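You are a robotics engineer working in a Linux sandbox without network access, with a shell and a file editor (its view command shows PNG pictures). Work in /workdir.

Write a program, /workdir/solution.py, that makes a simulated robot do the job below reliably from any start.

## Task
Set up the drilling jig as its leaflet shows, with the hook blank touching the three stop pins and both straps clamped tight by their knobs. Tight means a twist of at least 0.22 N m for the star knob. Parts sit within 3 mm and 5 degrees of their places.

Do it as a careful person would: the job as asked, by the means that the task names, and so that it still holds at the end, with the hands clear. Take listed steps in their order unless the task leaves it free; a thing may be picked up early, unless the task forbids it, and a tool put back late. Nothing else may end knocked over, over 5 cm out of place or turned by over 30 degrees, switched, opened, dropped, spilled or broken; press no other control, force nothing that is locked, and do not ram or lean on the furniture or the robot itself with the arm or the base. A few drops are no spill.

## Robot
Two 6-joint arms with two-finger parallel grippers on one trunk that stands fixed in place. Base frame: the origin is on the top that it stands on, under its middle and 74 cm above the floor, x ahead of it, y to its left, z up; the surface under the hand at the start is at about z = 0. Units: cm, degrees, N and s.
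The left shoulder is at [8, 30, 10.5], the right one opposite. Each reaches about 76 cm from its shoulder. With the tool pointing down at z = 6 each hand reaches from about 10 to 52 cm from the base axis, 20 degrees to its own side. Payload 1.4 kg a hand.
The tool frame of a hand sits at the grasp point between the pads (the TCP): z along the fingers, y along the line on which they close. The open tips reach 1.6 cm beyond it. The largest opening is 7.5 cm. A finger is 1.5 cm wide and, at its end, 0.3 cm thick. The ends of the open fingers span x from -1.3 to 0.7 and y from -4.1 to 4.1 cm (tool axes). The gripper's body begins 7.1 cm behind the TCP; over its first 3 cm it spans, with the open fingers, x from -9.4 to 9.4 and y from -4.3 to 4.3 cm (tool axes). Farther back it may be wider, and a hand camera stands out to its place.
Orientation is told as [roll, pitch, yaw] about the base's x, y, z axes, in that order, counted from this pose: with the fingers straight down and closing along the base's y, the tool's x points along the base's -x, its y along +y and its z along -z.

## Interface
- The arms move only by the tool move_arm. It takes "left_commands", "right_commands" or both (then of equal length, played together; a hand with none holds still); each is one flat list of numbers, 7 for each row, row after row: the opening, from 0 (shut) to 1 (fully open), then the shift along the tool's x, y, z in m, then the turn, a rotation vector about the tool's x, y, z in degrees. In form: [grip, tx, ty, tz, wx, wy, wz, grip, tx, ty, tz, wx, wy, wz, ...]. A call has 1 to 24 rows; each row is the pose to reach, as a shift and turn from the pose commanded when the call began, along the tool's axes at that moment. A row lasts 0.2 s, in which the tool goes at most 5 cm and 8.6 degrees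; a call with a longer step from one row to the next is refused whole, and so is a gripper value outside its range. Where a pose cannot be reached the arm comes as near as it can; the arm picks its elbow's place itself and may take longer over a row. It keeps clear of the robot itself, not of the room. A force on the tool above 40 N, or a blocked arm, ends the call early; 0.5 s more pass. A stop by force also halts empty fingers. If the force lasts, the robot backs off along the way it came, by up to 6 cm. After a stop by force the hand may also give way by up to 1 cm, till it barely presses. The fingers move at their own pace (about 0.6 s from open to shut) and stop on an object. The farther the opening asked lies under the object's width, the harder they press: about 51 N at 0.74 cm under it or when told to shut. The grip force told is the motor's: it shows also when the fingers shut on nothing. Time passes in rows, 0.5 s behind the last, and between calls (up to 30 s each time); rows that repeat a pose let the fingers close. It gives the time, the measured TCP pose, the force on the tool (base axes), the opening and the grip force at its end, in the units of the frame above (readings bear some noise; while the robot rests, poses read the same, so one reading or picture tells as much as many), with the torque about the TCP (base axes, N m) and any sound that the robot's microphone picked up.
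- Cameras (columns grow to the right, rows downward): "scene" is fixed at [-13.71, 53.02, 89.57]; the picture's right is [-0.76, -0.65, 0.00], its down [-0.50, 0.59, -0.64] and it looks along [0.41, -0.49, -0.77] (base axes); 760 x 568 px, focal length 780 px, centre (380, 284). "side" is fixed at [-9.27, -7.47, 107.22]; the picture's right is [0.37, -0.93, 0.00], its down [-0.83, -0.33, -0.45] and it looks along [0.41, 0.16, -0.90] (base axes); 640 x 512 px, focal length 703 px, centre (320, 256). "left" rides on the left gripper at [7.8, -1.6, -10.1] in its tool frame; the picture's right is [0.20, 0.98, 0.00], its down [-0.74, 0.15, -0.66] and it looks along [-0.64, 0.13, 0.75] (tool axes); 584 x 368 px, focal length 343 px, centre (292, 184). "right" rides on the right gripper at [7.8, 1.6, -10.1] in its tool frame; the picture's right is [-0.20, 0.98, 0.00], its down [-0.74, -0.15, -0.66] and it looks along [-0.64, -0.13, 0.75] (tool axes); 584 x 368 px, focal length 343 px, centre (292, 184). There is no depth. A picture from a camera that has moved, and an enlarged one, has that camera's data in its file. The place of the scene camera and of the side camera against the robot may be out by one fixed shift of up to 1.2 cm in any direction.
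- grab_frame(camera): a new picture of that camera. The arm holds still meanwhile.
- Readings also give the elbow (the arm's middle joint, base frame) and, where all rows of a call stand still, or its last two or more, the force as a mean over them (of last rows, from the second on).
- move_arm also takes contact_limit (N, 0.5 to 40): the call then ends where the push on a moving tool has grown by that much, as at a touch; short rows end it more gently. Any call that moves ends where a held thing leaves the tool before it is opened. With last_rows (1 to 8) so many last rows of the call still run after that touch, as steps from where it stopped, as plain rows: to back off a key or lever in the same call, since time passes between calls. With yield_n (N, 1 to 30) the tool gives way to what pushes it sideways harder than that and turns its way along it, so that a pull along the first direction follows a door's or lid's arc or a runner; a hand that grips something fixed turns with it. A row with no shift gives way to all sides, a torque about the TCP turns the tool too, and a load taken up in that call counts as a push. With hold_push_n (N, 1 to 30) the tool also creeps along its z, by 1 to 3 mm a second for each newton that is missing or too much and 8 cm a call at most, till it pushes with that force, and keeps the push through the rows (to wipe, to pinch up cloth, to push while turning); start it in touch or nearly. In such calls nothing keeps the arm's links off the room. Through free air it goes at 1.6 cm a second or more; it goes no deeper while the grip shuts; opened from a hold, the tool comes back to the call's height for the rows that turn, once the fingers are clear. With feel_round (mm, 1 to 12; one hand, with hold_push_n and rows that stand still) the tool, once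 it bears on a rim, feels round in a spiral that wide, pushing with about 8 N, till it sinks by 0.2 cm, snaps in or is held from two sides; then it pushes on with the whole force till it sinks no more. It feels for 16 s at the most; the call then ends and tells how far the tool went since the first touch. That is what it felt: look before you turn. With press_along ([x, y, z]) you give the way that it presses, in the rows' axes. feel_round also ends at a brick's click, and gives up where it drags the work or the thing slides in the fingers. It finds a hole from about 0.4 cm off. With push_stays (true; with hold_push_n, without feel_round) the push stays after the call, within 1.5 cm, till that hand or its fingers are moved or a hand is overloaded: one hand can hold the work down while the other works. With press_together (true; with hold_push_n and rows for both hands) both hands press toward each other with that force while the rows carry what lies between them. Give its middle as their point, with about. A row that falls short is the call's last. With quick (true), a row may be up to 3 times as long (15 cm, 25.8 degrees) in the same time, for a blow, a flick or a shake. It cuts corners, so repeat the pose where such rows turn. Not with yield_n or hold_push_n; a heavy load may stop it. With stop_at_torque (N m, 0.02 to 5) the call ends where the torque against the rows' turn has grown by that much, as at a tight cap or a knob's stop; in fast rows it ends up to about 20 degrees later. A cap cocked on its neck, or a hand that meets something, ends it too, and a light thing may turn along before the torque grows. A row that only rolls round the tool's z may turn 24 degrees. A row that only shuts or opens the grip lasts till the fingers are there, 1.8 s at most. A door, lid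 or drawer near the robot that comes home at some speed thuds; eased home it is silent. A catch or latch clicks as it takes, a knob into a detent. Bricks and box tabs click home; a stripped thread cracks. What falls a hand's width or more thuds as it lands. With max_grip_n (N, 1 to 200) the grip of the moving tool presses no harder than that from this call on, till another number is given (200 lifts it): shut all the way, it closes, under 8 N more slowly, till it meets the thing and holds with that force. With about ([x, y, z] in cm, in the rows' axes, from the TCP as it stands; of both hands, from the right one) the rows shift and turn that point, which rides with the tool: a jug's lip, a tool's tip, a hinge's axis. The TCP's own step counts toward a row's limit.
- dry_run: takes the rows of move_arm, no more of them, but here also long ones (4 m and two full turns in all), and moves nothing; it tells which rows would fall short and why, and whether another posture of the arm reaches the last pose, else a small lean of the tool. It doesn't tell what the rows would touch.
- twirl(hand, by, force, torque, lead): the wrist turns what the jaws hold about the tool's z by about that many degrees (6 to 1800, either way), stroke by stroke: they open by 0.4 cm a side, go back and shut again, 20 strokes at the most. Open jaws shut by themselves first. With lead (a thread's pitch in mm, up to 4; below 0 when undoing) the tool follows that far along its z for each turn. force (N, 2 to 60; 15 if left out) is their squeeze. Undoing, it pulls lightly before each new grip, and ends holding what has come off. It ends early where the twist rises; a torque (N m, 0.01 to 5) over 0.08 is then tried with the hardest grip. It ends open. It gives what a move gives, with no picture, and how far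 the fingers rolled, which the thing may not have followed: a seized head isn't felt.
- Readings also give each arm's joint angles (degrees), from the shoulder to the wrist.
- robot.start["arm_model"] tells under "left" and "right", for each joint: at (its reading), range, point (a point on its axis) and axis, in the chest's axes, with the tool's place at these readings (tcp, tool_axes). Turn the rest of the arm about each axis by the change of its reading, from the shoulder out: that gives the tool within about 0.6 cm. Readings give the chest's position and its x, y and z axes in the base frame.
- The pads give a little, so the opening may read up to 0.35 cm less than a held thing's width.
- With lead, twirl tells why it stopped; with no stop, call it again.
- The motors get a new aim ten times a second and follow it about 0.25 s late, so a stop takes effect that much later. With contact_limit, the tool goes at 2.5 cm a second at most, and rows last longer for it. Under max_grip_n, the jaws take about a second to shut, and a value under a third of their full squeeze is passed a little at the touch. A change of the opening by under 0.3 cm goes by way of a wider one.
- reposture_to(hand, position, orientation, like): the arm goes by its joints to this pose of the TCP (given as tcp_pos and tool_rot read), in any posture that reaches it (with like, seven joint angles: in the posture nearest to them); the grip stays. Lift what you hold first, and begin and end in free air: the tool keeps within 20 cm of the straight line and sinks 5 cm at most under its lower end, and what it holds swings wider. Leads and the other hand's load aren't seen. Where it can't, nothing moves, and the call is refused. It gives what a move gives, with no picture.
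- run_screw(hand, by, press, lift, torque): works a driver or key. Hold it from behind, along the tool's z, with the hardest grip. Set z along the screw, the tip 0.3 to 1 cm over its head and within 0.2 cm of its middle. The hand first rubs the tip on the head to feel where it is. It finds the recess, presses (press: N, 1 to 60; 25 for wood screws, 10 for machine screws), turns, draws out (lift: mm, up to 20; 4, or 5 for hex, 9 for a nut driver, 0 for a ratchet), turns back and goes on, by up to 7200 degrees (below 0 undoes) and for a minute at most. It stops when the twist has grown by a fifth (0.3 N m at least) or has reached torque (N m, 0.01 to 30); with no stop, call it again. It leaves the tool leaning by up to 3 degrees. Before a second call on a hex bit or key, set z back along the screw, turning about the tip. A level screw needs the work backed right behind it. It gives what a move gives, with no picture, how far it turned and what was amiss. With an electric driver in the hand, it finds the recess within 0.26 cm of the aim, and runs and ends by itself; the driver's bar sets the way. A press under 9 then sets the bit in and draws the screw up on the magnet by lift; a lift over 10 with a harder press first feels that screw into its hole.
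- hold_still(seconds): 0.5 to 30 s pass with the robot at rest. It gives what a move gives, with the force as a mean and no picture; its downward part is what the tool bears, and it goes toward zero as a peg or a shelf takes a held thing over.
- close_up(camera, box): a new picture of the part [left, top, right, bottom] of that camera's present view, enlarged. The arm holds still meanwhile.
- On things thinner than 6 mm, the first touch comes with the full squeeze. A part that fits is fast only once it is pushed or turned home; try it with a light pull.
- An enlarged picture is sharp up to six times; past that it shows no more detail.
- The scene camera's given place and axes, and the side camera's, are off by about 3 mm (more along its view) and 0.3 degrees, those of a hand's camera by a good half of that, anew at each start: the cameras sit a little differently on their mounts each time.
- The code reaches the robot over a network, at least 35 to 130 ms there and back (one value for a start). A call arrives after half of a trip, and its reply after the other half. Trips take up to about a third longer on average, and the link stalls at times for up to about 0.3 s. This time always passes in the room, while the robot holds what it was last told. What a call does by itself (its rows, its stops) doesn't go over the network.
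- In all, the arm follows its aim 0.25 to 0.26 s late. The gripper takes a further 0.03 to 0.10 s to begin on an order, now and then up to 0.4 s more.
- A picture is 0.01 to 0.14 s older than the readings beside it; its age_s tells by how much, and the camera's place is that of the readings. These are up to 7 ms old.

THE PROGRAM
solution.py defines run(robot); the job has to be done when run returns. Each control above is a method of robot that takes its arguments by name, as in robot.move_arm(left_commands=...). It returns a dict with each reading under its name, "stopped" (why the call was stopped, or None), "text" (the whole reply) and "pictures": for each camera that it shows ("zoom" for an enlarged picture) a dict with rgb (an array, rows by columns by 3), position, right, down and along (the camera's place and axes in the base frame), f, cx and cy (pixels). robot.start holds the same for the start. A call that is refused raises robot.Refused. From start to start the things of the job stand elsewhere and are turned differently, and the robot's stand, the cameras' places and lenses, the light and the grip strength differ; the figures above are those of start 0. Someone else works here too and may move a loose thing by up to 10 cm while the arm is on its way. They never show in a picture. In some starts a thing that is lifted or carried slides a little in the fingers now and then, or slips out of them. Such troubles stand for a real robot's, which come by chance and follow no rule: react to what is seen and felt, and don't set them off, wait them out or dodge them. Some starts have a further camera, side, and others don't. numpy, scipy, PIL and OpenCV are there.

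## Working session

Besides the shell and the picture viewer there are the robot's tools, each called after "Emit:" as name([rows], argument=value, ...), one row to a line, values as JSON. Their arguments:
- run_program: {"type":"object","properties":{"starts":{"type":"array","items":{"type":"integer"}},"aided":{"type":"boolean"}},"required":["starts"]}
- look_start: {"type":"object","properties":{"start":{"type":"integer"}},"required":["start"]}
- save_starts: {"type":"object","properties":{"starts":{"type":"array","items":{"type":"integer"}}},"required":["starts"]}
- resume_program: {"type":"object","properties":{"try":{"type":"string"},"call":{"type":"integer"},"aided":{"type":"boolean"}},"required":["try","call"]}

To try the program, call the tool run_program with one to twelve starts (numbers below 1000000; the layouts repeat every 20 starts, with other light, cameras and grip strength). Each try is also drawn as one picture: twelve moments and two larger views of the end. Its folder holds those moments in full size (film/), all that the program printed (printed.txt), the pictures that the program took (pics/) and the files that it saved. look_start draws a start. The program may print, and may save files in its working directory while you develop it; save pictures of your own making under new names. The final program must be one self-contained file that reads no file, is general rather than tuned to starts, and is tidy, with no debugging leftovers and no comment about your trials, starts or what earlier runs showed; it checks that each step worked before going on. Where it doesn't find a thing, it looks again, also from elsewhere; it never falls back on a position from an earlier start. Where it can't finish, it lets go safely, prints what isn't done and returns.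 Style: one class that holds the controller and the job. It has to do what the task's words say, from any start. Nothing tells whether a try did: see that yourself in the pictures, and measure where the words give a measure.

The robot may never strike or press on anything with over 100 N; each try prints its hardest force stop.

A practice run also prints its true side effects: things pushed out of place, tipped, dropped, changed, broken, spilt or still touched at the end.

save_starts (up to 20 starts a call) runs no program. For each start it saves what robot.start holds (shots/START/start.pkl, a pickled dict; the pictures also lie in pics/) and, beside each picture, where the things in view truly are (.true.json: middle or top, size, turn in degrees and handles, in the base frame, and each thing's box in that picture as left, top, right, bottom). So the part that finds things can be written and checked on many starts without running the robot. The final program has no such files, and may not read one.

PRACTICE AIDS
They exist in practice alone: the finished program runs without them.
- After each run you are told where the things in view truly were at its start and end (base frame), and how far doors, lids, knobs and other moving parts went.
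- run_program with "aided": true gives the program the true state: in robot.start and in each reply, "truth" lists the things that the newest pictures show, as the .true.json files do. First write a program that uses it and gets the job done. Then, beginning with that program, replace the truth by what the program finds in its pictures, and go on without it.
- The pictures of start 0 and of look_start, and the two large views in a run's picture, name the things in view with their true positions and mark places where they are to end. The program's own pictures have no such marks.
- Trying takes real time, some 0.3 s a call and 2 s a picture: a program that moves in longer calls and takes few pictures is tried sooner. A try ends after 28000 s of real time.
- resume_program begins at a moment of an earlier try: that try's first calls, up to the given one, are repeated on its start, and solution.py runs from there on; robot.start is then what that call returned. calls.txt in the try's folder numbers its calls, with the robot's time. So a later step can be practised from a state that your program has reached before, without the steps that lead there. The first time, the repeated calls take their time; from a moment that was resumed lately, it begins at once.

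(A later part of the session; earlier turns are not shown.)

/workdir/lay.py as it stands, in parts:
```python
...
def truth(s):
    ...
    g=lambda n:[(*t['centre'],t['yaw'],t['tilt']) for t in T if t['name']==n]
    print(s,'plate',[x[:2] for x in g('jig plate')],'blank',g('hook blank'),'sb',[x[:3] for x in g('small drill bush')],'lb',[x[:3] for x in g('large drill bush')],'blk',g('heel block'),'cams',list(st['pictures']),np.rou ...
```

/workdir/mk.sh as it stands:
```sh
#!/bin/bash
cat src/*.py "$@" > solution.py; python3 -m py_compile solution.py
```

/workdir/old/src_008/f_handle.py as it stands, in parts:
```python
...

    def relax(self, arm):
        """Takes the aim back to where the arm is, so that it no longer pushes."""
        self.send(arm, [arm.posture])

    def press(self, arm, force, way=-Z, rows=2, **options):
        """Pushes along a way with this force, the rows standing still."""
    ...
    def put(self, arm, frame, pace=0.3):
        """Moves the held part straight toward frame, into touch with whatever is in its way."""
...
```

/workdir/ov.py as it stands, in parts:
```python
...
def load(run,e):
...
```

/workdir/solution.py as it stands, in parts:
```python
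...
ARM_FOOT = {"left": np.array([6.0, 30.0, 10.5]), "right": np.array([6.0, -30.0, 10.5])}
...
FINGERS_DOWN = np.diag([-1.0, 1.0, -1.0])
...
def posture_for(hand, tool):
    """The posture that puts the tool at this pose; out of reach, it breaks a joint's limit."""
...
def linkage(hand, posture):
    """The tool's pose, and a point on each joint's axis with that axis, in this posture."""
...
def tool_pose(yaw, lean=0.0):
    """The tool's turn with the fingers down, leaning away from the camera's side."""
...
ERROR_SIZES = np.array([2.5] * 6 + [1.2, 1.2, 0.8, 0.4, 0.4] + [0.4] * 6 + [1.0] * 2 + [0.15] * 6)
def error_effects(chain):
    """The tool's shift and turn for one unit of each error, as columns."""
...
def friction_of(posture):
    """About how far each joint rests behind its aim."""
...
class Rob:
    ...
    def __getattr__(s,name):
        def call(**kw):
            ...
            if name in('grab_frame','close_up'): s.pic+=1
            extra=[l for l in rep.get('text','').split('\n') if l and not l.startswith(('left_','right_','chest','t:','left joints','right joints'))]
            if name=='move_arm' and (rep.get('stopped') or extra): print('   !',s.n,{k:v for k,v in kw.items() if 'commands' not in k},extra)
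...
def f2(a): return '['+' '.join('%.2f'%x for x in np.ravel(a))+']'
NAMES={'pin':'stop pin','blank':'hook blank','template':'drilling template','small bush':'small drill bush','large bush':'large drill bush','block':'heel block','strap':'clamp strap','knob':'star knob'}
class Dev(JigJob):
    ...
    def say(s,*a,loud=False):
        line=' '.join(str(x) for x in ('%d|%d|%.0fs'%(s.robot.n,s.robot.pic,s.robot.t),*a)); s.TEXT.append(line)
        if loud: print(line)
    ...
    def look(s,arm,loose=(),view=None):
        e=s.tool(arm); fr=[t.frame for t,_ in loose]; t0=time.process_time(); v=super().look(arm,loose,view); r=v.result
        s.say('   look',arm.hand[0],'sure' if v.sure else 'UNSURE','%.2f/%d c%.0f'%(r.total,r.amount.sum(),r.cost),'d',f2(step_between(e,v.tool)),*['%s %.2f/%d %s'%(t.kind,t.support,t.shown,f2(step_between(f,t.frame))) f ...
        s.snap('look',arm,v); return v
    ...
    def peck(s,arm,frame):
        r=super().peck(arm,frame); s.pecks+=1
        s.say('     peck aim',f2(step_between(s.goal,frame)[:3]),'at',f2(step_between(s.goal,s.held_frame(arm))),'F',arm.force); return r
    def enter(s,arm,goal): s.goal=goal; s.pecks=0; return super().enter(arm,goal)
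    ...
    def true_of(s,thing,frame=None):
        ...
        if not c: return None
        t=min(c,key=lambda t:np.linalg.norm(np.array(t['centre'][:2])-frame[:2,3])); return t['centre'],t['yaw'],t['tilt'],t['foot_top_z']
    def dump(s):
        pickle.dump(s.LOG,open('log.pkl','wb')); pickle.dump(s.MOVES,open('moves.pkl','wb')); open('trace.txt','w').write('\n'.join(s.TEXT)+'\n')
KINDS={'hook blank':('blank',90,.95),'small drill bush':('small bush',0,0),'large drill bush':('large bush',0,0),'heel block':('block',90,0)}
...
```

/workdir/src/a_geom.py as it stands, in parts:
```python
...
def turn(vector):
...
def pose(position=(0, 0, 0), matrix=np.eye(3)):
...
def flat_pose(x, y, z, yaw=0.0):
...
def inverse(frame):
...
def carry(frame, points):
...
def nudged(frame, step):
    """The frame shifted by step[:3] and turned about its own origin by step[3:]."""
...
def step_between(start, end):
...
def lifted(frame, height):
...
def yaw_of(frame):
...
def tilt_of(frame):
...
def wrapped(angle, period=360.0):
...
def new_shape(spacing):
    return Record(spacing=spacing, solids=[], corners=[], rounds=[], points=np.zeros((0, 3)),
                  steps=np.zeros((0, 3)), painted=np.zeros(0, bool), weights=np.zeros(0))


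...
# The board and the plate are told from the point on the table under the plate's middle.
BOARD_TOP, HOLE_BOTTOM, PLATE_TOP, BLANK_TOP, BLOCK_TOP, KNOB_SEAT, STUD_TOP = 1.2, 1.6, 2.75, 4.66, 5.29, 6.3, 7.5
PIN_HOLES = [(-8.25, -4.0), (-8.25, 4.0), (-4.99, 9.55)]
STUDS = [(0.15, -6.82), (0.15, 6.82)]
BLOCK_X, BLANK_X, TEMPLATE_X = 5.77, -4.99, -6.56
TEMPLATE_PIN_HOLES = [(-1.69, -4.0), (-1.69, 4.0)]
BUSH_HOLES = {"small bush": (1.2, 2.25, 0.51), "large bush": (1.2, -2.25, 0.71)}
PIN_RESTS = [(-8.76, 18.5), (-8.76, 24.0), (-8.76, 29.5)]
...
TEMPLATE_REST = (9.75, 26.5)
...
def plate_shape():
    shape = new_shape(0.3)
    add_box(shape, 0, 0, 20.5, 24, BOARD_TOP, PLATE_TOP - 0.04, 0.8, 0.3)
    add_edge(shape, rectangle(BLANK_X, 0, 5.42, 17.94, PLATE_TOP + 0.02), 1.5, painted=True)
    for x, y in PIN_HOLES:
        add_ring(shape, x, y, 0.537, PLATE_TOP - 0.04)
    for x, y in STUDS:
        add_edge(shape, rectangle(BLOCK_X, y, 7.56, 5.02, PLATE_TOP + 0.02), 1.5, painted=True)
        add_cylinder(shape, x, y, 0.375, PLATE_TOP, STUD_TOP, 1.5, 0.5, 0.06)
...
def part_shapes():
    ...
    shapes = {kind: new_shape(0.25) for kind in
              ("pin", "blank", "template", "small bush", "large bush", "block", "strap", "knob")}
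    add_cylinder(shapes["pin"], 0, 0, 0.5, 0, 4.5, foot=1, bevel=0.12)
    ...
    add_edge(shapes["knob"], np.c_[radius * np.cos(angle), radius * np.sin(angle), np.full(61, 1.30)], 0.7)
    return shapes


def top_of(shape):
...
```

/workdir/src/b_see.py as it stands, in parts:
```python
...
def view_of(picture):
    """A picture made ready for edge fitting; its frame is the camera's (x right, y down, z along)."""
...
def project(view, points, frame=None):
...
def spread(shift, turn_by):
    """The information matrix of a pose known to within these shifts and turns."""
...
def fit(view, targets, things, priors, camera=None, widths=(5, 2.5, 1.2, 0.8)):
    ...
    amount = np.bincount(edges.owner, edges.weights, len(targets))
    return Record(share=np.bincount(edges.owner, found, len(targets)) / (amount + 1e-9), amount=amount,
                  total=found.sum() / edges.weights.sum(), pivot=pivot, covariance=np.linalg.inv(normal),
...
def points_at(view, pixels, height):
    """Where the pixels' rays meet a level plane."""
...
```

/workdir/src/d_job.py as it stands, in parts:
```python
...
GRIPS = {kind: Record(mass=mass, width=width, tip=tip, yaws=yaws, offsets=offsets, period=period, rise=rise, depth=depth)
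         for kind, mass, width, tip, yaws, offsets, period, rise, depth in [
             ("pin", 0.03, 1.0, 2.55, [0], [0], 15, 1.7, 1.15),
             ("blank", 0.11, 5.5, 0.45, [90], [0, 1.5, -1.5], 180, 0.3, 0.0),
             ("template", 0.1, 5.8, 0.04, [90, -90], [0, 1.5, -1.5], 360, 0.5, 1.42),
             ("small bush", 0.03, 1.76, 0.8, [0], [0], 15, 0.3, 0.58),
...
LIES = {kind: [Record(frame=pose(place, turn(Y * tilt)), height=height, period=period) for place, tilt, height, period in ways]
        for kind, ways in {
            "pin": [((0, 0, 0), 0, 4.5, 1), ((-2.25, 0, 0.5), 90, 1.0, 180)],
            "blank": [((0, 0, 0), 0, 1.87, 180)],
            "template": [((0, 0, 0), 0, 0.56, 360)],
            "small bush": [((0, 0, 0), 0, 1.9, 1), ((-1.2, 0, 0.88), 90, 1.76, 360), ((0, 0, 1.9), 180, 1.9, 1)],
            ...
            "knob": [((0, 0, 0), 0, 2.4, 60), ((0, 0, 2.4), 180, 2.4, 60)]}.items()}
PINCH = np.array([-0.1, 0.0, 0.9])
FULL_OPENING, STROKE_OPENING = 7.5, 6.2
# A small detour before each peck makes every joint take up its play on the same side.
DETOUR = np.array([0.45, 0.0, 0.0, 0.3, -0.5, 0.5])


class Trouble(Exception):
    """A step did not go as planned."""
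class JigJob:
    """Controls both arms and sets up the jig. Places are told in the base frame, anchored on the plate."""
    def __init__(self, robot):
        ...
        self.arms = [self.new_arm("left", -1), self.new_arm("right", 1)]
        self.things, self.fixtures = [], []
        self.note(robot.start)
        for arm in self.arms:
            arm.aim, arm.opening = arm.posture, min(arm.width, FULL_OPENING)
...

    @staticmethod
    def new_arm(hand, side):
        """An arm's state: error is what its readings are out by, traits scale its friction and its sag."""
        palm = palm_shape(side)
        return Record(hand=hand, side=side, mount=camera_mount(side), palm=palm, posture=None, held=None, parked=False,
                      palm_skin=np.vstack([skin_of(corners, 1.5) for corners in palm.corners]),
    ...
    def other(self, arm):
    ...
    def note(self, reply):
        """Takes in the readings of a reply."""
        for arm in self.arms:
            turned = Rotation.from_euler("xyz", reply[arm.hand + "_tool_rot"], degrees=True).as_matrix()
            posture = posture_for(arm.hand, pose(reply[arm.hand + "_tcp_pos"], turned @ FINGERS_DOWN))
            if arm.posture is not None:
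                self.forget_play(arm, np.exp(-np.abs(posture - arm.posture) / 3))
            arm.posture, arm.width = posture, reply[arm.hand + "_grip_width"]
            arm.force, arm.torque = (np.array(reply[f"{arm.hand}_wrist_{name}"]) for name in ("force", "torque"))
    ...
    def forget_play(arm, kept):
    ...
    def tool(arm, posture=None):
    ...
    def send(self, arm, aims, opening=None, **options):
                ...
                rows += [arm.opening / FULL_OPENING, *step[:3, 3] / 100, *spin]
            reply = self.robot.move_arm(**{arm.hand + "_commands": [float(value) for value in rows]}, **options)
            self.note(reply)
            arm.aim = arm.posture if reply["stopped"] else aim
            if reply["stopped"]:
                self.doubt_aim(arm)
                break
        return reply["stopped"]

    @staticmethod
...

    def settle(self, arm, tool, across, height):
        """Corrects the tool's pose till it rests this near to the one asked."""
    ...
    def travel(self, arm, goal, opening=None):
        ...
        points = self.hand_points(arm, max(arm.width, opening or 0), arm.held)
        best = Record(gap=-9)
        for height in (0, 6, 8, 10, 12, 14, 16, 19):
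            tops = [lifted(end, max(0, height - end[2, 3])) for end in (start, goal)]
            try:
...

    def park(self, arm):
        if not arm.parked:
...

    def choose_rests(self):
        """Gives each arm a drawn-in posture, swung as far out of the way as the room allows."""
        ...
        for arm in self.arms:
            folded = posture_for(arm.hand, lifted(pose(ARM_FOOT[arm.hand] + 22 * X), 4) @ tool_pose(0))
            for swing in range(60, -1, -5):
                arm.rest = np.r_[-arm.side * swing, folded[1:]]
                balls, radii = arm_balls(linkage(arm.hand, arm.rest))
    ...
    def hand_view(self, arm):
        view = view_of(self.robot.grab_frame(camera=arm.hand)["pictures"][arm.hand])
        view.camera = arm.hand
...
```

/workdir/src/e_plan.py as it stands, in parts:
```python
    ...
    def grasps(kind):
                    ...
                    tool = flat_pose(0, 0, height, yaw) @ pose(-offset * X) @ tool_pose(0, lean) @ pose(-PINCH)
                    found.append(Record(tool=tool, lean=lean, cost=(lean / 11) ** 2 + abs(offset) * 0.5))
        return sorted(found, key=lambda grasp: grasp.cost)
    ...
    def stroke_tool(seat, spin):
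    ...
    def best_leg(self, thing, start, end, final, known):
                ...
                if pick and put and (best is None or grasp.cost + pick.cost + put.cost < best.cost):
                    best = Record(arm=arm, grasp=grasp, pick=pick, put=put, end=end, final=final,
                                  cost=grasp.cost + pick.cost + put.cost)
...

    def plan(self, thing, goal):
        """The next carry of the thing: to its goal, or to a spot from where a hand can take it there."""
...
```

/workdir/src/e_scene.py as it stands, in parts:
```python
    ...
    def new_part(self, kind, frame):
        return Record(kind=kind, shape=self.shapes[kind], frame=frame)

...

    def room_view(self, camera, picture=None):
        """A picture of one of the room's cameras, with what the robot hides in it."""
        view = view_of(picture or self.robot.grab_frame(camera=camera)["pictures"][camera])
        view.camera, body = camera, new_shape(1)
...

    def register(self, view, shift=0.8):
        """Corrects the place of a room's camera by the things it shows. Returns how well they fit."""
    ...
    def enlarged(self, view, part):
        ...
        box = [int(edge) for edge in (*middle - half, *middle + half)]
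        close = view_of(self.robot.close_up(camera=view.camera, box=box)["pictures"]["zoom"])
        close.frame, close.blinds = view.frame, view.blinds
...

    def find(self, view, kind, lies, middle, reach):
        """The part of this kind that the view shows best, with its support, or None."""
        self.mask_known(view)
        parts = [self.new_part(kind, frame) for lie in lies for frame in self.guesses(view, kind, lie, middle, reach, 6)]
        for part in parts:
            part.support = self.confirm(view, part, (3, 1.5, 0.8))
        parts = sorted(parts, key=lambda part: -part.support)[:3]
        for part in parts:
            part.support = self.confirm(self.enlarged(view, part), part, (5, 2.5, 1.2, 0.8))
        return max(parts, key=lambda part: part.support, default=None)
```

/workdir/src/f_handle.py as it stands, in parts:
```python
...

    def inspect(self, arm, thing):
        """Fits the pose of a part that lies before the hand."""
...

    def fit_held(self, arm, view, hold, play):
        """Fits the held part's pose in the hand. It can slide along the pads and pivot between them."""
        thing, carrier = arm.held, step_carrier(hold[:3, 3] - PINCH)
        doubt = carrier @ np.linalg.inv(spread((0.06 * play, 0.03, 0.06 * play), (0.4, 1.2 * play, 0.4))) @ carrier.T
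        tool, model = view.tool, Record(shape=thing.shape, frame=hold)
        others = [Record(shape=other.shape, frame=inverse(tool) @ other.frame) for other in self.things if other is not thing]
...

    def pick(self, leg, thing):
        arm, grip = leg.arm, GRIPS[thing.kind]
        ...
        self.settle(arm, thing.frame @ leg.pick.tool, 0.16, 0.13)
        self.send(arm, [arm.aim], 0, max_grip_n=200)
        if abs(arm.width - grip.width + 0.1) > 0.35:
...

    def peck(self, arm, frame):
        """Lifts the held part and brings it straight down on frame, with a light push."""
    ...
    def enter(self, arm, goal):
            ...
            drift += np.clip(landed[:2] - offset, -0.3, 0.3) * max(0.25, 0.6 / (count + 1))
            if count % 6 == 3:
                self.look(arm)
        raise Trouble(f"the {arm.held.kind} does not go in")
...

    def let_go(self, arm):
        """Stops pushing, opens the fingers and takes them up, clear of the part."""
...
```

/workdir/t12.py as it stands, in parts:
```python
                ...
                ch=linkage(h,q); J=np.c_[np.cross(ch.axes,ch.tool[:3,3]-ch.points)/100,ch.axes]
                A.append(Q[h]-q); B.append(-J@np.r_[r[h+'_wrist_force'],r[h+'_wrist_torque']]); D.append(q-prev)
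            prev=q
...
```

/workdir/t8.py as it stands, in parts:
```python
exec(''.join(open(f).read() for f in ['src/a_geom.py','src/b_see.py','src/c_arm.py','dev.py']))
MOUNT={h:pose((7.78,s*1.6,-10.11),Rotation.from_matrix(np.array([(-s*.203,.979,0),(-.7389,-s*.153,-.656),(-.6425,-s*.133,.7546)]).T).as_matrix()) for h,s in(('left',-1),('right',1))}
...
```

View /workdir/tmp/a.png

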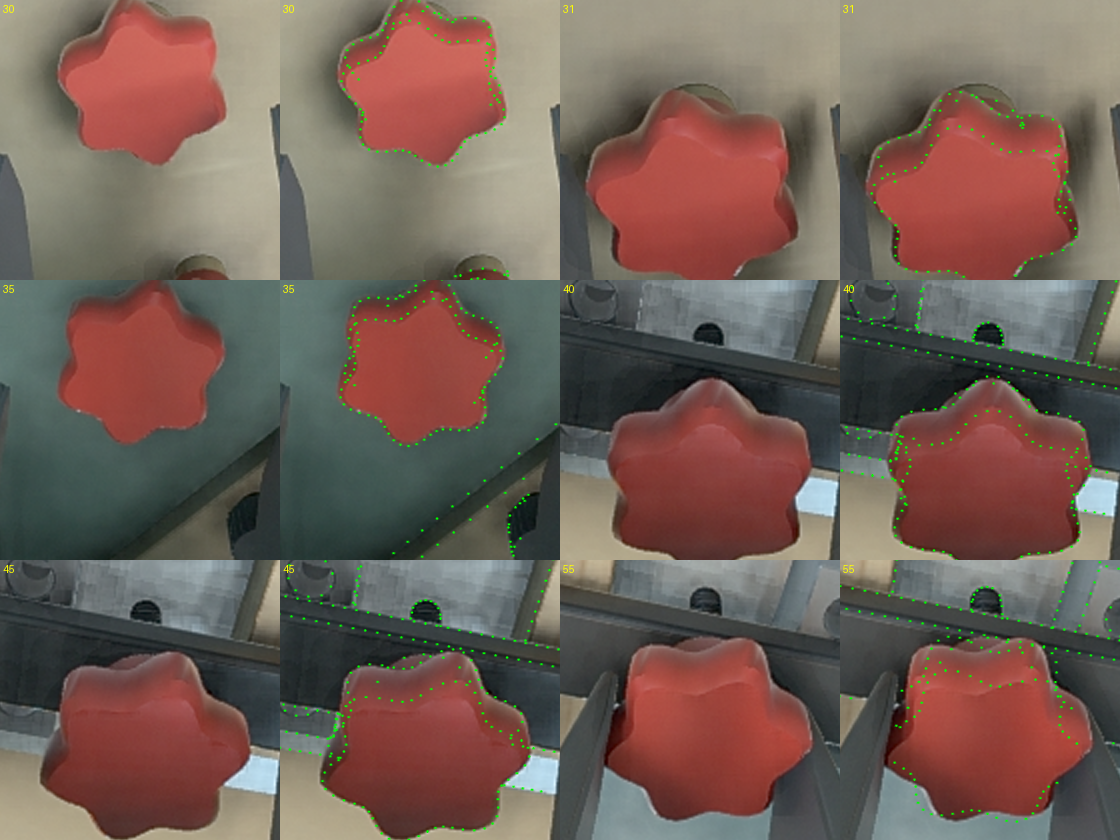

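```bash
cd /workdir && python3 - <<'E'
def sub(p,*pairs):
    s=open(p).read()
    for a,b in pairs:
        assert s.count(a)==1,(p,a,s.count(a)); s=s.replace(a,b)
    open(p,'w').write(s)
sub('src/a_geom.py',
 ("= 1.2, 1.6, 2.75, 4.66, 5.29, 6.3, 7.5","= 1.2, 1.6, 2.78, 4.7, 5.33, 6.33, 7.5"),
 ("BOARD_TOP, PLATE_TOP - 0.04, 0.8","BOARD_TOP, PLATE_TOP - 0.07, 0.8"),
 ("17.94, PLATE_TOP + 0.02)","17.94, PLATE_TOP)"),("0.537, PLATE_TOP - 0.04)","0.537, PLATE_TOP - 0.07)"),("5.02, PLATE_TOP + 0.02)","5.02, PLATE_TOP)"),
 ("painted=np.zeros(0, bool), weights=np.zeros(0))","painted=np.zeros(0, bool), weights=np.zeros(0), clarity=1.0)"),
 ("    return shapes\n","    shapes[\"knob\"].clarity = 0.68\n    return shapes\n"))
sub('src/b_see.py',
 ("    return Record(share=np.bincount(edges.owner, found, len(targets)) / (amount + 1e-9), amount=amount,",
  "    expected = amount * [target.shape.clarity for target in targets] + 1e-9\n    return Record(share=np.bincount(edges.owner, found, len(targets)) / expected, amount=amount,"))
sub('src/d_job.py',
 ('("blank", 0.11, 5.5, 0.45, [90], [0, 1.5, -1.5], 180, 0.3, 0.0)','("blank", 0.11, 5.5, 0.45, [90], [0, 0.8, -1], 180, 0.3, 3.0)'),
 ("        self.things, self.fixtures = [], []\n","        self.things, self.fixtures, self.missing, self.ruled_out = [], [], [], []\n"),
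 ('''            arm.aim = arm.posture if reply["stopped"] else aim
''','''            arm.aim = arm.posture if reply["stopped"] else aim
            if arm.held and arm.width < GRIPS[arm.held.kind].width - 0.6:
                part, arm.held.frame, arm.held = arm.held, self.held_frame(arm), None
                self.doubt_aim(arm)
                self.lose(part, "has slipped out of the fingers")
'''),
 ('''    def settle(self''','''    def relax(self, arm):
        """Takes the aim back to where the arm is, so that it stops pushing."""
        self.send(arm, self.rows_along(arm, [arm.aim, arm.posture], 3.0))

    def settle(self'''),
 ('''        best = Record(gap=-9)
        for height in (0, 6, 8, 10, 12, 14, 16, 19):
''','''        far = np.linalg.norm(goal[:2, 3] - start[:2, 3]) > 4
        best, lowest = Record(gap=-9), 4.4 + start[2, 3] - carry(start, points)[:, 2].min() if far else 0
        for height in [lowest] + [height for height in (6, 8, 10, 12, 14, 16, 19) if height > lowest + 0.5]:
'''),
 ('''    def park(self''','''    def approach(self, arm, goal, opening=None):
        """Travels to the pose, or to above it where the hand's place is too unsure for so close a way. Returns the rise."""
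        self.park(self.other(arm))
        obstacles, points = self.obstacles(), self.hand_points(arm, opening or arm.width, arm.held)
        effects = error_effects(linkage(arm.hand, self.posture_near(arm, goal)))[:3]
        margin = min(0.4 + 2.5 * np.sqrt(np.linalg.eigvalsh(effects @ arm.doubt @ effects.T)[-1]), 2.9)
        rise = next((rise for rise in (0, 1.5, 3, 4.5)
                     if self.gap(arm, self.posture_near(arm, lifted(goal, rise)), points, obstacles) > margin), 6)
        self.travel(arm, lifted(goal, rise), opening)
        return rise

    def park(self'''),
 ('''    def choose_rests(self):''','''    @staticmethod
    def folded(arm, swing):
        return np.r_[swing, posture_for(arm.hand, lifted(pose(ARM_FOOT[arm.hand] + 22 * X), 4) @ tool_pose(0))[1:]]

    def choose_rests(self):'''),
 ('''            folded = posture_for(arm.hand, lifted(pose(ARM_FOOT[arm.hand] + 22 * X), 4) @ tool_pose(0))
''',''),("np.r_[-arm.side * swing, folded[1:]]","self.folded(arm, -arm.side * swing)"))
sub('src/e_plan.py',
 ("cost=(lean / 11) ** 2 + abs(offset) * 0.5","cost=(lean / 11) ** 2 + abs(offset) * 0.4"),
 ("best = Record(arm=arm, grasp=grasp,","best = Record(part=thing, arm=arm, grasp=grasp,"))
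s=open('src/e_plan.py').read(); a=s.index('    def plan(')
s=s[:a]+'''    def plan(self, parts, goal):
        """The next carry of one of the parts: to the goal, or to a spot from where a hand can take it there."""
        known = [{} for _ in parts]
        legs = [self.best_leg(part, part.frame, goal, True, stances) for part, stances in zip(parts, known)]
        best = min(filter(None, legs), key=lambda leg: leg.cost, default=None)
        least = best.cost if best else np.inf
        for part, stances in zip(parts, known):
            for spot in self.free_spots(part) if least > 7 else []:
                second = self.best_leg(part, spot, goal, True, stances)
                first = second and second.cost + 5 < least and self.best_leg(part, part.frame, spot, False, stances)
                if first and first.cost + second.cost + 5 < least:
                    best, least = first, first.cost + second.cost + 5
        if best is None:
            raise Trouble(f"no hand can take the {parts[0].kind} to its place")
        best.end = best.end @ flat_pose(0, 0, 0, best.put.spin)
        return best
'''
open('src/e_plan.py','w').write(s)
sub('src/e_scene.py',
 ("return Record(kind=kind, shape=self.shapes[kind], frame=frame)","return Record(kind=kind, shape=self.shapes[kind], frame=frame, placed=False)"),
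 ('''    def find(self, view, kind, lies, middle, reach):
        """The part of this kind that the view shows best, with its support, or None."""
        self.mask_known(view)
        parts = [self.new_part(kind, frame) for lie in lies for frame in self.guesses(view, kind, lie, middle, reach, 6)]
''','''    def find(self, view, kind, frames):
        """The part of this kind that the view bears out best at one of the frames, with its support, or None."""
        parts = [self.new_part(kind, frame) for frame in frames]
'''),
 ('''        for part in parts:
            part.support = self.confirm(self.enlarged(view, part), part, (5, 2.5, 1.2, 0.8))
        return max(parts, key=lambda part: part.support, default=None)
''','''        for part in parts:
            if part.support > 0.4 and not any(other.support > 0.8 for other in parts if other.close):
                part.support, part.close = self.confirm(self.enlarged(view, part), part, (5, 2.5, 1.2, 0.8)), True
        return max((part for part in parts if part.close), key=lambda part: part.support, default=None)

    def lose(self, part, why):
        self.things = [thing for thing in self.things if thing is not part]
        self.missing.append(part)
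        raise Trouble(f"the {part.kind} {why}")

    def sight_pose(self, arm, swing, radius):
        """A high pose from which the hand's camera looks down on what lies a little beyond radius."""
        return flat_pose(*ARM_FOOT[arm.hand][:2], 15, swing) @ pose(np.clip(radius, 15, 38) * X) @ tool_pose(0)

    def hand_views(self, arm, sights):
        for swing, radius in sights:
            try:
                self.park(self.other(arm))
                self.travel(arm, self.sight_pose(arm, swing, radius), FULL_OPENING)
            except Trouble:
                continue
            view = self.look(arm)
            yield view, points_at(view, view.centre[None] * (1, 0.6), BOARD_TOP)[0], 24

    def room_views(self):
        for camera in self.room_cameras:
            view = self.room_view(camera)
            if self.register(view) > 0.35:
                yield view, self.plate.frame[:3, 3], 62

    def search_views(self, last):
        """Views, each with the middle and the reach of a search in it: near the last place first, then from elsewhere."""
        if last is None:
            yield from self.room_views()
        else:
            arm = min(self.arms, key=lambda arm: np.linalg.norm(last[:3, 3] - ARM_FOOT[arm.hand]) + 25 * arm.parked)
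            x, y, _ = last[:3, 3] - ARM_FOOT[arm.hand]
            yield from self.hand_views(arm, [(np.degrees(np.arctan2(y, x)), np.hypot(x, y) + step) for step in (-3, -13)])
        for arm in self.arms:
            self.park(arm)
        yield from self.room_views()
        for arm in self.arms[::-1]:
            swings = arm.side * np.array([-50, -15, 20, 55])
            yield from self.hand_views(arm, [(swing, 16) for swing in swings] + [(swing, 32) for swing in swings[::-1]])

    def search(self, likely=()):
        """Looks for the missing parts till all are found. likely lists (kind, frame) to try besides the open ground."""
        for view, middle, reach in self.search_views(self.missing[0].frame) if self.missing else ():
            for part in list(self.missing):
                self.mask_known(view)
                lies = LIES[part.kind] if part.frame is not None else LIES[part.kind][:1]
                frames = [frame for lie in lies for frame in self.guesses(view, part.kind, lie, middle, reach, 6)]
                frames += [frame for kind, frame in likely if kind == part.kind] + [part.frame] * (part.frame is not None)
                if view.camera in self.room_cameras:
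                    frames = [frame for frame in frames if not any(
                        kind == part.kind and np.linalg.norm(frame[:3, 3] - place) < 1.5 for kind, place in self.ruled_out)]
                found = self.find(view, part.kind, frames)
                if found and found.support > 0.62:
                    part.frame = found.frame
                    self.things.append(part)
                    self.missing = [other for other in self.missing if other is not part]
            if not self.missing:
                return
        if self.missing:
            raise Trouble(f"the {self.missing[0].kind} is nowhere to be seen")

    def survey(self):
        """Finds the board and the loose parts, and where the hands truly are."""
        for _ in range(2):
            found = max((self.find_board(self.room_view(camera)) for camera in self.room_cameras), key=lambda one: one.total)
            if found.total > 0.45:
                break
            for arm in self.arms:
                self.follow(arm, [[self.folded(arm, arm.posture[0])]])
        else:
            self.things = []
            raise Trouble("the jig is nowhere to be seen")
        self.lay_out(found.frame)
        self.choose_rests()
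        for arm in self.arms:
            self.calibrate_camera(arm)
            self.look(arm)
        self.missing = [self.new_part(kind, None) for kind in ("blank", "block", "block", "large bush", "small bush")]
        self.search()
'''),
 ('''            part.support = self.confirm(view, part, (3, 1.5, 0.8))
''','''            part.support, part.close = self.confirm(view, part, (3, 1.5, 0.8)), False
'''),
 ('''    def room_view(self, camera, picture=None):''','''    def room_view(self, camera):'''),
 ('''view_of(picture or self.robot''','''view_of(self.robot'''))
sub('src/d_job.py',("        self.note(robot.start)\n","        self.room_cameras = [camera for camera in (\"scene\", \"side\") if camera in robot.start[\"pictures\"]]\n        self.note(robot.start)\n"))
s=open('src/f_handle.py').read()
a=s.index('    def inspect('); b=s.index('    def fit_held')
s=s[:a]+'''    def inspect(self, arm, part, information=None):
        """Fits the pose of a part that lies before the hand, and makes sure that it is there."""
        if information is None:
            information = spread((0.3, 0.3, 0.03), (0.4, 0.4, 4)) if tilt_of(part.frame) < 3 else spread(0.3, 4)
        frame = part.frame
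        self.look(arm, [(part, information)])
        if part.support < 0.5:
            part.frame = frame
            self.ruled_out.append((part.kind, frame[:3, 3]))
            self.lose(part, "is not where it was")

'''+s[b:]
s=s.replace('''        doubt = carrier @ np.linalg.inv(spread((0.06 * play, 0.03, 0.06 * play), (0.4, 1.2 * play, 0.4))) @ carrier.T
''','''        pivot = play * min(1.2, 3 / np.abs(self.skins[thing.kind]).max())
        doubt = carrier @ np.linalg.inv(spread((0.06 * play, 0.03, 0.06 * play), (0.4, pivot, 0.4))) @ carrier.T
''')
a=s.index('    def pick('); b=s.index('    def peck')
s=s[:a]+'''    def pick(self, leg):
        arm, part, grip = leg.arm, leg.part, GRIPS[leg.part.kind]
        over = top_of(part.shape) - grip.tip + 0.6
        self.approach(arm, lifted(part.frame @ leg.pick.tool, over + 1.2), grip.width + 1.6)
        self.inspect(arm, part)
        self.shift(arm, lifted(part.frame @ leg.pick.tool, over), part.frame @ leg.pick.tool, pace=1.0)
        self.inspect(arm, part)
        self.settle(arm, part.frame @ leg.pick.tool, 0.16, 0.13)
        self.send(arm, [arm.aim], 0, max_grip_n=200)
        if abs(arm.width - grip.width + 0.1) > 0.35:
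            self.shift(arm, lifted(self.tool(arm), over + 1.2), opening=max(arm.width, grip.width) + 1.6, wait=2)
            self.lose(part, "did not come between the fingers")
        part.frame = part.frame @ flat_pose(0, 0, 0, leg.pick.spin)
        planned, found = inverse(leg.grasp.tool), inverse(self.tool(arm)) @ part.frame
        arm.held, arm.leg, part.hold = part, leg, nudged(planned, step_between(planned, found) * (1, 0, 1, 0, 1, 0))
        on_jig = self.ground(part.frame[:3, 3]) == PLATE_TOP
        self.shift(arm, lifted(self.tool(arm), max(grip.rise, grip.depth * on_jig) + 0.9), pace=0.8)
        self.forget_play(arm, 0.3)
        self.watch(arm, fresh=True)

'''+s[b:]
s=s.replace('''            if count % 6 == 3:
                self.look(arm)''','''            if count % 6 == 3:
                self.watch(arm)''')
a=s.index('    def let_go(')
s=s[:a]+'''    def let_go(self, arm, relax=True):
        """Opens the fingers and takes them up, clear of the part."""
        part = arm.held
        part.frame = self.held_frame(arm)
        if relax:
            self.relax(arm)
        if carry(inverse(part.hold), FINGERTIP)[:, 2].min() < 0.08 and part.kind == "template":
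            self.shift(arm, lifted(self.tool(arm), 0.2), pace=0.3, free=False)
        arm.held = None
        self.forget_play(arm, 0.3)
        clear = lifted(self.tool(arm), top_of(part.shape) - GRIPS[part.kind].tip + 1.2)
        self.shift(arm, clear, opening=arm.width + 1.5, wait=2, pace=1.0)

    def carry_on(self, arm):
        """Takes the held part to just above the end of its leg."""
        leg = arm.leg
        over = lifted(leg.end, GRIPS[leg.part.kind].depth * leg.final + 1.4)
        rise = self.approach(arm, over @ inverse(leg.part.hold))
        self.watch(arm)
        if rise > 2:
            self.shift(arm, over @ inverse(leg.part.hold))
            self.watch(arm)

    def bring(self, kind, goal):
        """Gets a part of this kind into a hand above the goal, by way of the other hand if need be. Returns that arm."""
        for _ in range(3):
            if not any(arm.held for arm in self.arms):
                self.pick(self.plan(self.spare(kind), goal))
            arm = next(arm for arm in self.arms if arm.held)
            self.carry_on(arm)
            if arm.leg.final:
                return arm
            self.put_down(arm)
        raise Trouble(f"no hand can take the {kind} to its place")

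    def spare(self, kind):
        return [thing for thing in self.things if thing.kind == kind and not thing.placed]

    def set_on(self, arm, frame):
        """Brings the held part down on a flat place."""
        hold = inverse(arm.held.hold)
        self.shift(arm, lifted(frame, max(0.5, self.held_frame(arm)[2, 3] - frame[2, 3] - 0.6)) @ hold,
                   lifted(frame, 0.5) @ hold, pace=0.5)
        self.settle(arm, lifted(frame, 0.5) @ hold, 0.17, 0.3)
        if self.lower(arm, frame) > 0.5:
            raise Trouble(f"something is in the way of the {arm.held.kind}")

    def put_down(self, arm):
        self.set_on(arm, arm.leg.end)
        self.let_go(arm)
        arm.leg.part.frame[2, 3] = arm.leg.end[2, 3]
        self.inspect(arm, arm.leg.part)

    def set_aside(self, arm):
        """Puts the held part down on a free spot."""
        leg, obstacles = arm.leg, self.obstacles()
        for spot in self.free_spots(leg.part, 12):
            stance = self.stance(arm, leg.part.kind, spot, leg.grasp, 0, obstacles)
            if stance:
                leg.end, leg.final = spot @ flat_pose(0, 0, 0, stance.spin), False
                self.carry_on(arm)
                return self.put_down(arm)
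        raise Trouble(f"there is no free spot for the {leg.part.kind}")
'''
open('src/f_handle.py','w').write(s)
sub('src/d_job.py',("PINCH = np.array([-0.1, 0.0, 0.9])","PINCH, FINGERTIP = np.array([-0.1, 0.0, 0.9]), np.array([(0.59, 0, 1.56), (-0.71, 0, 1.56)])"))
E
cat > src/g_steps.py <<'E'

    # ------------------------------------------------------------ the blank

    def slide_home(self, arm):
        """Sets the held blank down clear of the pins, slides it against all three and lets go while it bears on them."""
        toward, end = self.plate.frame[:3, :3] @ (-1, 1, 0), arm.leg.end
        self.set_on(arm, nudged(end, np.r_[self.plate.frame[:3, :3] @ (0.45, -0.6, 0), 0, 0, 0]))
        self.shift(arm, nudged(end, np.r_[0.4 * toward, 0, 0, 0]) @ inverse(arm.held.hold), pace=0.15, free=False)
        self.let_go(arm, relax=False)

    def blank_gaps(self, blank, pins):
        """Looks along the blank and the pins. Returns its gaps to the two front pins and to the side pin."""
        arm = min(self.arms, key=lambda arm: 25 * arm.parked + np.linalg.norm(blank.frame[:3, 3] - ARM_FOOT[arm.hand]))
        side = np.sign(carry(inverse(self.plate.frame), ARM_FOOT[arm.hand])[1])
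        sight = self.on_plate(-7.0, 7.5 * side, 9.6) @ tool_pose(-90 * side)
        self.approach(arm, sight, FULL_OPENING)
        self.relevel(blank, PLATE_TOP)
        self.look(arm, [(blank, spread((0.25, 0.3, 0.01), (0.05, 0.05, 1.5)))]
                  + [(pin, spread(0.03, (1.5, 1.5, 0.1))) for pin in pins])
        if blank.support < 0.4:
            raise Trouble("the blank is not to be seen at the pins")
        holes = carry(inverse(self.unspun(blank)), [self.on_plate(x, y)[:3, 3] for x, y in PIN_HOLES])
        return np.r_[-holes[:2, 0] - 2.75, holes[2, 1] - 9.0] - 0.5

    @staticmethod
    def relevel(part, height):
        part.frame = flat_pose(*part.frame[:2, 3], height, yaw_of(part.frame))

    def unspun(self, blank):
        """The blank's frame, counted from the end that lies toward the side pin."""
        return blank.frame @ flat_pose(0, 0, 0, 180 * (blank.frame[:3, 1] @ self.plate.frame[:3, 1] < 0))

    def push(self, blank, point, way, bias):
        """Pushes the blank with shut fingers at a point of its side, along way, till the pins hold it up."""
        face = pose(point, turn(Z * np.degrees(np.arctan2(-way[0], way[1]))))
        end = self.on_plate(BLANK_X, 0) @ face
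        reached = max(0, -carry(inverse(end), (self.unspun(blank) @ face)[:3, 3])[1])
        start, obstacles, options = end @ pose(-Y * (reached + 1.05)), self.obstacles(), []
        for grasp in self.grasps("push"):
            for arm in self.arms:
                if not options or grasp.cost < min(option.cost for option in options):
                    stance = self.stance(arm, "push", start, grasp, GRIPS["push"].rise, obstacles)
                    options += [Record(cost=grasp.cost + stance.cost + 2 * arm.parked, arm=arm, tool=stance.tool)] if stance else []
        if not options:
            raise Trouble("no hand can push the blank")
        best = min(options, key=lambda option: option.cost)
        arm = best.arm
        self.approach(arm, lifted(start @ best.tool, 2.6), 0)
        self.look(arm)
        self.shift(arm, lifted(start @ best.tool, 2.0), start @ best.tool, pace=0.7)
        self.settle(arm, start @ best.tool, 0.4, 0.2)
        self.shift(arm, end @ pose((bias, 0.1, 0)) @ best.tool, pace=0.25, free=False)
        self.shift(arm, start @ best.tool, lifted(start @ best.tool, 3.2), pace=0.8)

    def seat(self, blank, pins):
        """Makes sure that the blank touches the three pins, and pushes it there where it doesn't."""
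        for pushes in range(4):
            gaps = self.blank_gaps(blank, pins)
            if gaps[:2].max() < 0.05 and gaps[2] < 0.1:
                return
            if pushes < 3:
                if gaps[2] >= 0.1:
                    self.push(blank, (0, -9, 0), Y, 0)
                self.push(blank, (2.75, 0, 0), -X, 0.3)
        if gaps.max() > 0.15:
            raise Trouble("the blank does not touch all three pins")

    # ------------------------------------------------------------ the knobs

    def stroke(self, arm, seat, first, last, sink, pace, **options):
        """Takes the hand round a stud from one spin to another, sinking on the way."""
        spins = np.linspace(first, last, int(abs(first - last) / 10) + 2)[1:]
        knots = [self.posture_near(arm, lifted(self.stroke_tool(seat, spin), -sink)) for spin in spins]
        return self.follow(arm, [knots], pace=pace, quick=True, **options)

    def turn_knob(self, arm, knob, seat, first, last, sink, pace, **options):
        """Shuts the fingers on the knob and turns it by one stroke. Returns why that was stopped, or None."""
        yaw = yaw_of(self.tool(arm))
        stopped = self.stroke(arm, seat, first, last, sink, pace, opening=0, wait=1, free=False, **options)
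        knob.frame = pose(knob.frame[:3, 3], turn(Z * (yaw_of(self.tool(arm)) - yaw)) @ knob.frame[:3, :3])
        if abs(arm.width - 3.65) > 0.45:
            raise Trouble("the knob is not between the fingers")
        return stopped

    def spin_of(self, arm, seat, stance):
        middle = (stance.spin + stance.last) / 2
        return middle + wrapped(yaw_of(inverse(self.stroke_tool(seat, middle)) @ self.tool(arm)) * -1)

    def tighten(self, arm, knob, seat, stance):
        """Turns the knob on in small steps with the hardest grip. Returns whether it took the whole twist."""
        first = stance.spin
        for last in np.arange(first - 6, max(stance.last, first - 90), -6):
            self.turn_knob(arm, knob, seat, first, last, 0.1, 1.5, max_grip_n=200)
            first = last
            if arm.torque[2] > KNOB_TWIST:
                return True
        return False

    def screw(self, knob, seat):
        """Turns the knob down its stud and tightens it. Returns whether it clamps the strap."""
        obstacles, riding = self.obstacles(knob), spread((0.05, 0.05, 0.25), (1, 1, 8))
        stances = [(arm, stance) for arm in self.arms for stance in [self.stroke_stance(arm, seat, obstacles)] if stance]
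        if not stances:
            raise Trouble("no hand can turn the knob")
        arm, stance = min(stances, key=lambda pair: pair[1].cost + 3 * pair[0].parked)
        begin, down = self.stroke_tool(seat, stance.spin), False
        self.approach(arm, lifted(begin, 3.3), STROKE_OPENING)
        self.inspect(arm, knob, riding)
        self.shift(arm, lifted(begin, 2.5), begin, pace=1.0)
        for count in range(24):
            height = knob.frame[2, 3]
            if count == 6 and height > seat[2, 3] - 0.15:
                break
            down = down or height < KNOB_SEAT + 0.06
            tight = down and self.tighten(arm, knob, seat, stance)
            stopped = not down and self.turn_knob(arm, knob, seat, stance.spin, stance.last, 0.1, 6.3,
                                                  stop_at_torque=0.3, max_grip_n=25)
            self.relax(arm)
            if tight:
                break
            self.stroke(arm, seat, self.spin_of(arm, seat, stance), stance.spin, 0, 11, opening=STROKE_OPENING, wait=1)
            if stopped or count % 3 == 2:
                self.inspect(arm, knob, riding)
            down = bool(stopped) and knob.frame[2, 3] < KNOB_SEAT + 0.3
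        self.shift(arm, lifted(self.tool(arm), 3.3), opening=STROKE_OPENING, wait=2, pace=1.0)
        self.inspect(arm, knob, riding)
        return tight and knob.frame[2, 3] < KNOB_SEAT + 0.3

    def start_thread(self, arm):
        """Turns the knob, which the hand has set on its stud, into the first of the thread."""
        leg, knob = arm.leg, arm.held
        seat, knob.frame = leg.end @ flat_pose(0, 0, 0, -leg.put.spin), self.held_frame(arm)
        self.turn_knob(arm, knob, seat, leg.put.spin, leg.put.last, 0.3, 5.0, stop_at_torque=0.3, max_grip_n=25)

    def clamp(self, x, y):
        seat = self.on_plate(x, y, STUD_TOP - GRIPS["knob"].depth)
        for _ in range(3):
            knob = self.install("knob", seat)
            if self.attempt(self.screw, knob, seat):
                return knob, seat
            knob.placed = False
        raise Trouble("a knob does not come tight")

    # ------------------------------------------------------------ the leaflet's steps

    def attempt(self, action, *arguments):
        """Runs an action. After a trouble it says so, backs the hands off and returns None."""
        try:
            return action(*arguments)
        except Trouble as trouble:
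            print(f"Trouble: {trouble}.")
            for arm in self.arms:
                if not arm.parked and self.tool(arm)[2, 3] < 12:
                    self.attempt_quietly(self.back_off, arm)

    @staticmethod
    def attempt_quietly(action, *arguments):
        try:
            action(*arguments)
        except Trouble as trouble:
            print(f"Trouble: {trouble}.")

    def back_off(self, arm):
        self.relax(arm)
        opening = arm.opening if arm.held or arm.width < 0.3 or arm.opening else arm.width + 1.5
        self.shift(arm, lifted(self.tool(arm), 3.5), opening=opening, wait=2, pace=0.8)
        if arm.held:
            self.watch(arm, fresh=True)

    @staticmethod
    def sits(part, goal):
        """Whether the part lies as the goal asks; a knob may be anywhere down its thread."""
        step = step_between(goal, part.frame)
        yaw = wrapped(yaw_of(part.frame) - yaw_of(goal), GRIPS[part.kind].period) * (GRIPS[part.kind].period > 90)
        across, height = {"blank": (1.2, 0.25), "knob": (0.3, 1.2)}.get(part.kind, (0.27, 0.25))
        return (np.linalg.norm(step[:2]) < across and -height < step[2] < 0.25
                and tilt_of(part.frame) < 4.5 and abs(yaw) < 4 * (1 + (part.kind == "blank")))

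    def fit_in(self, kind, goal):
        """Puts a part of this kind at the goal, and looks how it sits there."""
        arm = self.bring(kind, goal)
        part, end = arm.held, arm.leg.end
        if kind == "blank":
            self.slide_home(arm)
            self.relevel(part, PLATE_TOP)
            return self.inspect(arm, part, spread((0.2, 0.05, 0.02), (0.1, 0.1, 2)))
        self.enter(arm, end)
        if kind == "knob":
            self.start_thread(arm)
        self.let_go(arm)
        part.frame = flat_pose(*end[:2, 3], (end[2, 3] + part.frame[2, 3]) / 2, yaw_of(part.frame))
        self.inspect(arm, part, spread((0.08, 0.08, 0.15), 1.5))

    def install(self, kind, goal):
        """Sees to it that a part of this kind sits at the goal. Returns that part."""
        for count in range(8):
            self.search([(kind, goal)])
            holder = next((arm for arm in self.arms if arm.held), None)
            for part in self.spare(kind):
                if not holder and self.sits(part, goal):
                    part.placed = True
                    return part
            if holder and count % 2 == 0:
                self.attempt(self.set_aside, holder)
            elif count < 7:
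                self.attempt(self.fit_in, kind, goal)
        raise Trouble(f"the {kind} will not go to its place")

    def steps(self):
        """Does the leaflet's steps one by one, and yields after each."""
        pins = [self.install("pin", self.on_plate(x, y, HOLE_BOTTOM)) for x, y in PIN_HOLES]
        yield
        blank = self.install("blank", self.on_plate(BLANK_X, 0))
        self.seat(blank, pins)
        yield
        lean = np.mean([pin.frame[:3, 2] * 4.4 * (1, 1, 0) for pin in pins[:2]], axis=0)
        template = self.install("template", pose(np.clip(lean, -0.12, 0.12)) @ self.on_plate(TEMPLATE_X, 0, BLANK_TOP))
        self.seat(blank, pins)
        yield
        for kind, (x, y, _) in BUSH_HOLES.items():
            self.install(kind, flat_pose(*carry(template.frame, (x, y, 0))[:2], BLANK_TOP))
        yield
        for _, y in STUDS:
            self.install("block", self.on_plate(BLOCK_X, y))
        self.seat(blank, pins)
        yield
        for x, y in STUDS:
            self.install("strap", self.on_plate(x, y, BLOCK_TOP))
        yield
        clamps = [self.clamp(x, y) for x, y in STUDS]
        if not any(self.attempt(self.screw, *clamps[0]) for _ in range(2)):
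            raise Trouble("the first knob has not stayed tight")
        yield

    def withdraw(self):
        """Puts down what a hand still holds, and takes both hands clear."""
        for arm in self.arms:
            if arm.held:
                self.attempt(self.set_aside, arm)
            if self.things:
                self.attempt(self.park, arm)

    def work(self):
        left = list(STEPS)
        try:
            self.survey()
            for _ in self.steps():
                left.pop(0)
        except (Trouble, self.robot.Refused) as trouble:
            print(f"Cannot go on: {trouble}.")
        try:
            self.withdraw()
        except self.robot.Refused as trouble:
            print(f"The hands could not be taken clear: {trouble}.")
        print("Not done: " + "; ".join(left) + "." if left else "The jig is set up.")


def run(robot):
    JigJob(robot).work()
E
python3 - <<'E'
p='/workdir/src/d_job.py'; s=open(p).read()
s=s.replace('''FULL_OPENING, STROKE_OPENING = 7.5, 6.2
''','''FULL_OPENING, STROKE_OPENING = 7.5, 6.2
# The wrist's reading (N m) at which a knob counts as tight; it leaves room for the joint's own friction.
KNOB_TWIST = 0.65
STEPS = ("stop pins in their holes", "blank against the pins", "template over the front pins", "bushes in the template",
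         "heel blocks on their pegs", "straps over the studs", "knobs tight")
''')
open(p,'w').write(s)
E
cat > devlog.py <<'E'
import pickle,time,traceback,sys
class Rob:
    def __init__(s,r): s.r=r; s.start=r.start; s.Refused=r.Refused; s.n=0; s.pic=0; s.t=0; s.truth=r.start.get('truth'); s.last=None; s.job=None
    def __getattr__(s,name):
        def call(**kw):
            rep=getattr(s.r,name)(**kw); s.n+=1; s.t=rep.get('t',s.t); s.last=rep
            if rep.get('truth'): s.truth=rep['truth']
            if name in('grab_frame','close_up'): s.pic+=1
            extra=[l for l in rep.get('text','').split('\n') if l and not l.startswith(('left_','right_','chest','t:','left joints','right joints'))]
            if name=='move_arm' and (rep.get('stopped') or extra): s.job.say('   !',{k:v for k,v in kw.items() if 'commands' not in k},extra,rep['left_grip_width'],rep['right_grip_width'],loud='torque grew' not in str(extra))
            return rep
        return call
def f2(a): return '['+' '.join('%.2f'%x for x in np.ravel(a))+']'
NAMES={'pin':'stop pin','blank':'hook blank','template':'drilling template','small bush':'small drill bush','large bush':'large drill bush','block':'heel block','strap':'clamp strap','knob':'star knob'}
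_print=print
def print(*a,**k): Dev.JOB.say('>>',*a,loud=True)
class Dev(JigJob):
    goal=None; pecks=0; JOB=None
    def __init__(s,robot):
        s.LOG=[]; s.MOVES=[]; s.TEXT=[]; s.BRIEF=[]; Dev.JOB=s; r=Rob(robot); r.job=s; super().__init__(r)
    def say(s,*a,loud=False):
        line=' '.join(str(x) for x in ('%d|%d|%.0fs'%(s.robot.n,s.robot.pic,s.robot.t),*a)); s.TEXT.append(line)
        if loud: s.BRIEF.append(line)
    def snap(s,tag,arm,view,extra=()):
        s.LOG.append(dict(tag=tag,pic=s.robot.pic,n=s.robot.n,hand=arm.hand if arm else None,frame=view.frame,f=view.f,centre=view.centre,tool=getattr(view,'tool',None),width=arm.width if arm else 0,mount=arm.mount if arm else None,
            posture=arm.posture if arm else None,truth=s.robot.truth,things=[(t.kind,t.frame.copy(),any(t is a.held for a in s.arms),getattr(t,'hold',None)) for t in s.things+list(extra)]))
    def send(s,arm,aims,opening=None,**o):
        before=(arm.aim,arm.posture); st=super().send(arm,aims,opening,**o)
        s.MOVES.append(dict(n=s.robot.n,t=s.robot.t,hand=arm.hand,before=before,aims=np.array(aims),posture=arm.posture,force=arm.force,torque=arm.torque,width=arm.width,held=arm.held and (arm.held.kind,arm.held.hold),options=o,stopped=st,traits=arm.traits,tool=s.tool(arm)))
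        if np.linalg.norm(arm.force)>22: s.say('   force',arm.force,loud=True)
        return st
    def learn_lag(s,arm,ways,runs):
        a=arm.aim; super().learn_lag(arm,ways,runs); s.MOVES[-1].update(ways=ways,runs=runs,fix=arm.aim-a)
    def follow(s,arm,legs,*a,**k):
        st=super().follow(arm,legs,*a,**k); s.MOVES[-1].update(target=legs[-1][-1]); return st
    def look(s,arm,loose=(),view=None):
        e=s.tool(arm); fr=[t.frame for t,_ in loose]; t0=time.process_time(); v=super().look(arm,loose,view); r=v.result
        s.say('   look',arm.hand[0],'sure' if v.sure else 'UNSURE','%.2f/%d c%.0f'%(r.total,r.amount.sum(),r.cost),'d',f2(step_between(e,v.tool)),*['%s %.2f/%d %s'%(t.kind,t.support,t.shown,f2(step_between(f,t.frame))) for (t,_),f in zip(loose,fr)],'%.1fs'%(time.process_time()-t0),loud=not v.sure)
        s.snap('look',arm,v); return v
    def watch(s,arm,*a,**k):
        h=arm.held.hold; super().watch(arm,*a,**k); d=step_between(h,arm.held.hold)
        s.say('   held',arm.held.kind,'%.2f'%arm.held.support,'d',f2(d),'w',arm.width,s.true_of(arm.held,s.held_frame(arm)),f2(s.held_frame(arm)[:3,3]),loud=np.abs(d[:3]).max()>0.22 or arm.held.support<0.5)
        s.LOG[-1]['things']=[(t.kind,t.frame,any(t is a.held for a in s.arms),getattr(t,'hold',None)) for t in s.things]
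    def peck(s,arm,frame):
        r=super().peck(arm,frame); s.pecks+=1
        s.say('     peck aim',f2(step_between(s.goal,frame)[:3]),'at',f2(step_between(s.goal,s.held_frame(arm))),'F',arm.force); return r
    def enter(s,arm,goal): s.goal=goal; return super().enter(arm,goal)
    def lower(s,arm,goal):
        r=super().lower(arm,goal); s.say('     lowered',arm.held.kind,f2(step_between(goal,s.held_frame(arm))),'F',arm.force); return r
    def plan(s,parts,goal):
        t0=time.process_time(); l=super().plan(parts,goal); s.say('  plan',l.part.kind,l.arm.hand,'lean',l.grasp.lean,'final' if l.final else 'VIA '+f2(l.end[:3,3]),'cost %.1f'%l.cost,f2(l.part.frame[:3,3]),'%.1fs'%(time.process_time()-t0)); s.route+=l.arm.hand[0]+str(l.grasp.lean); return l
    def approach(s,arm,goal,opening=None):
        r=super().approach(arm,goal,opening)
        if r: s.say('   raised',r)
        return r
    def install(s,kind,goal):
        s.say('==',kind); s.pecks=0; s.route=''; p=super().install(kind,goal); d=step_between(goal,p.frame)
        s.say('RESULT',kind,s.route,'pecks',s.pecks,f2(d[:3]),'tilt %.1f'%tilt_of(p.frame),'%.2f'%p.support,s.true_of(p)); s.SUM.append('%s:%s/%d'%(kind[:3],s.route,s.pecks)); return p
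    def sits(s,part,goal):
        r=super().sits(part,goal)
        if not r and np.linalg.norm(goal[:2,3]-part.frame[:2,3])<2: s.say('  does not sit',part.kind,f2(step_between(goal,part.frame)),s.true_of(part),loud=True)
        return r
    def blank_gaps(s,blank,pins):
        g=super().blank_gaps(blank,pins); s.say('  gaps',f2(g),'%.2f'%blank.support,'lean',*[f2(p.frame[:2,2]*4.4) for p in pins],s.true_of(blank)); s.SUM.append('gap'+f2(g))
        if s.ZOOM:
            arm=[a for a in s.arms if not a.parked][0]; v=Record(f=s.LOG[-1]['f'],centre=s.LOG[-1]['centre'],frame=s.LOG[-1]['frame'])
            for p in pins[:s.ZOOM]:
                c=np.clip(project(v,carry(p.frame,Z*3.1)[None])[0],(60,40),(524,328)); s.robot.close_up(camera=arm.hand,box=[int(x) for x in (*(c-(60,38)),*(c+(60,38)))])
        return g
    ZOOM=0
    def push(s,*a): s.say('  push',a[1]); s.SUM.append('push'); return super().push(*a)
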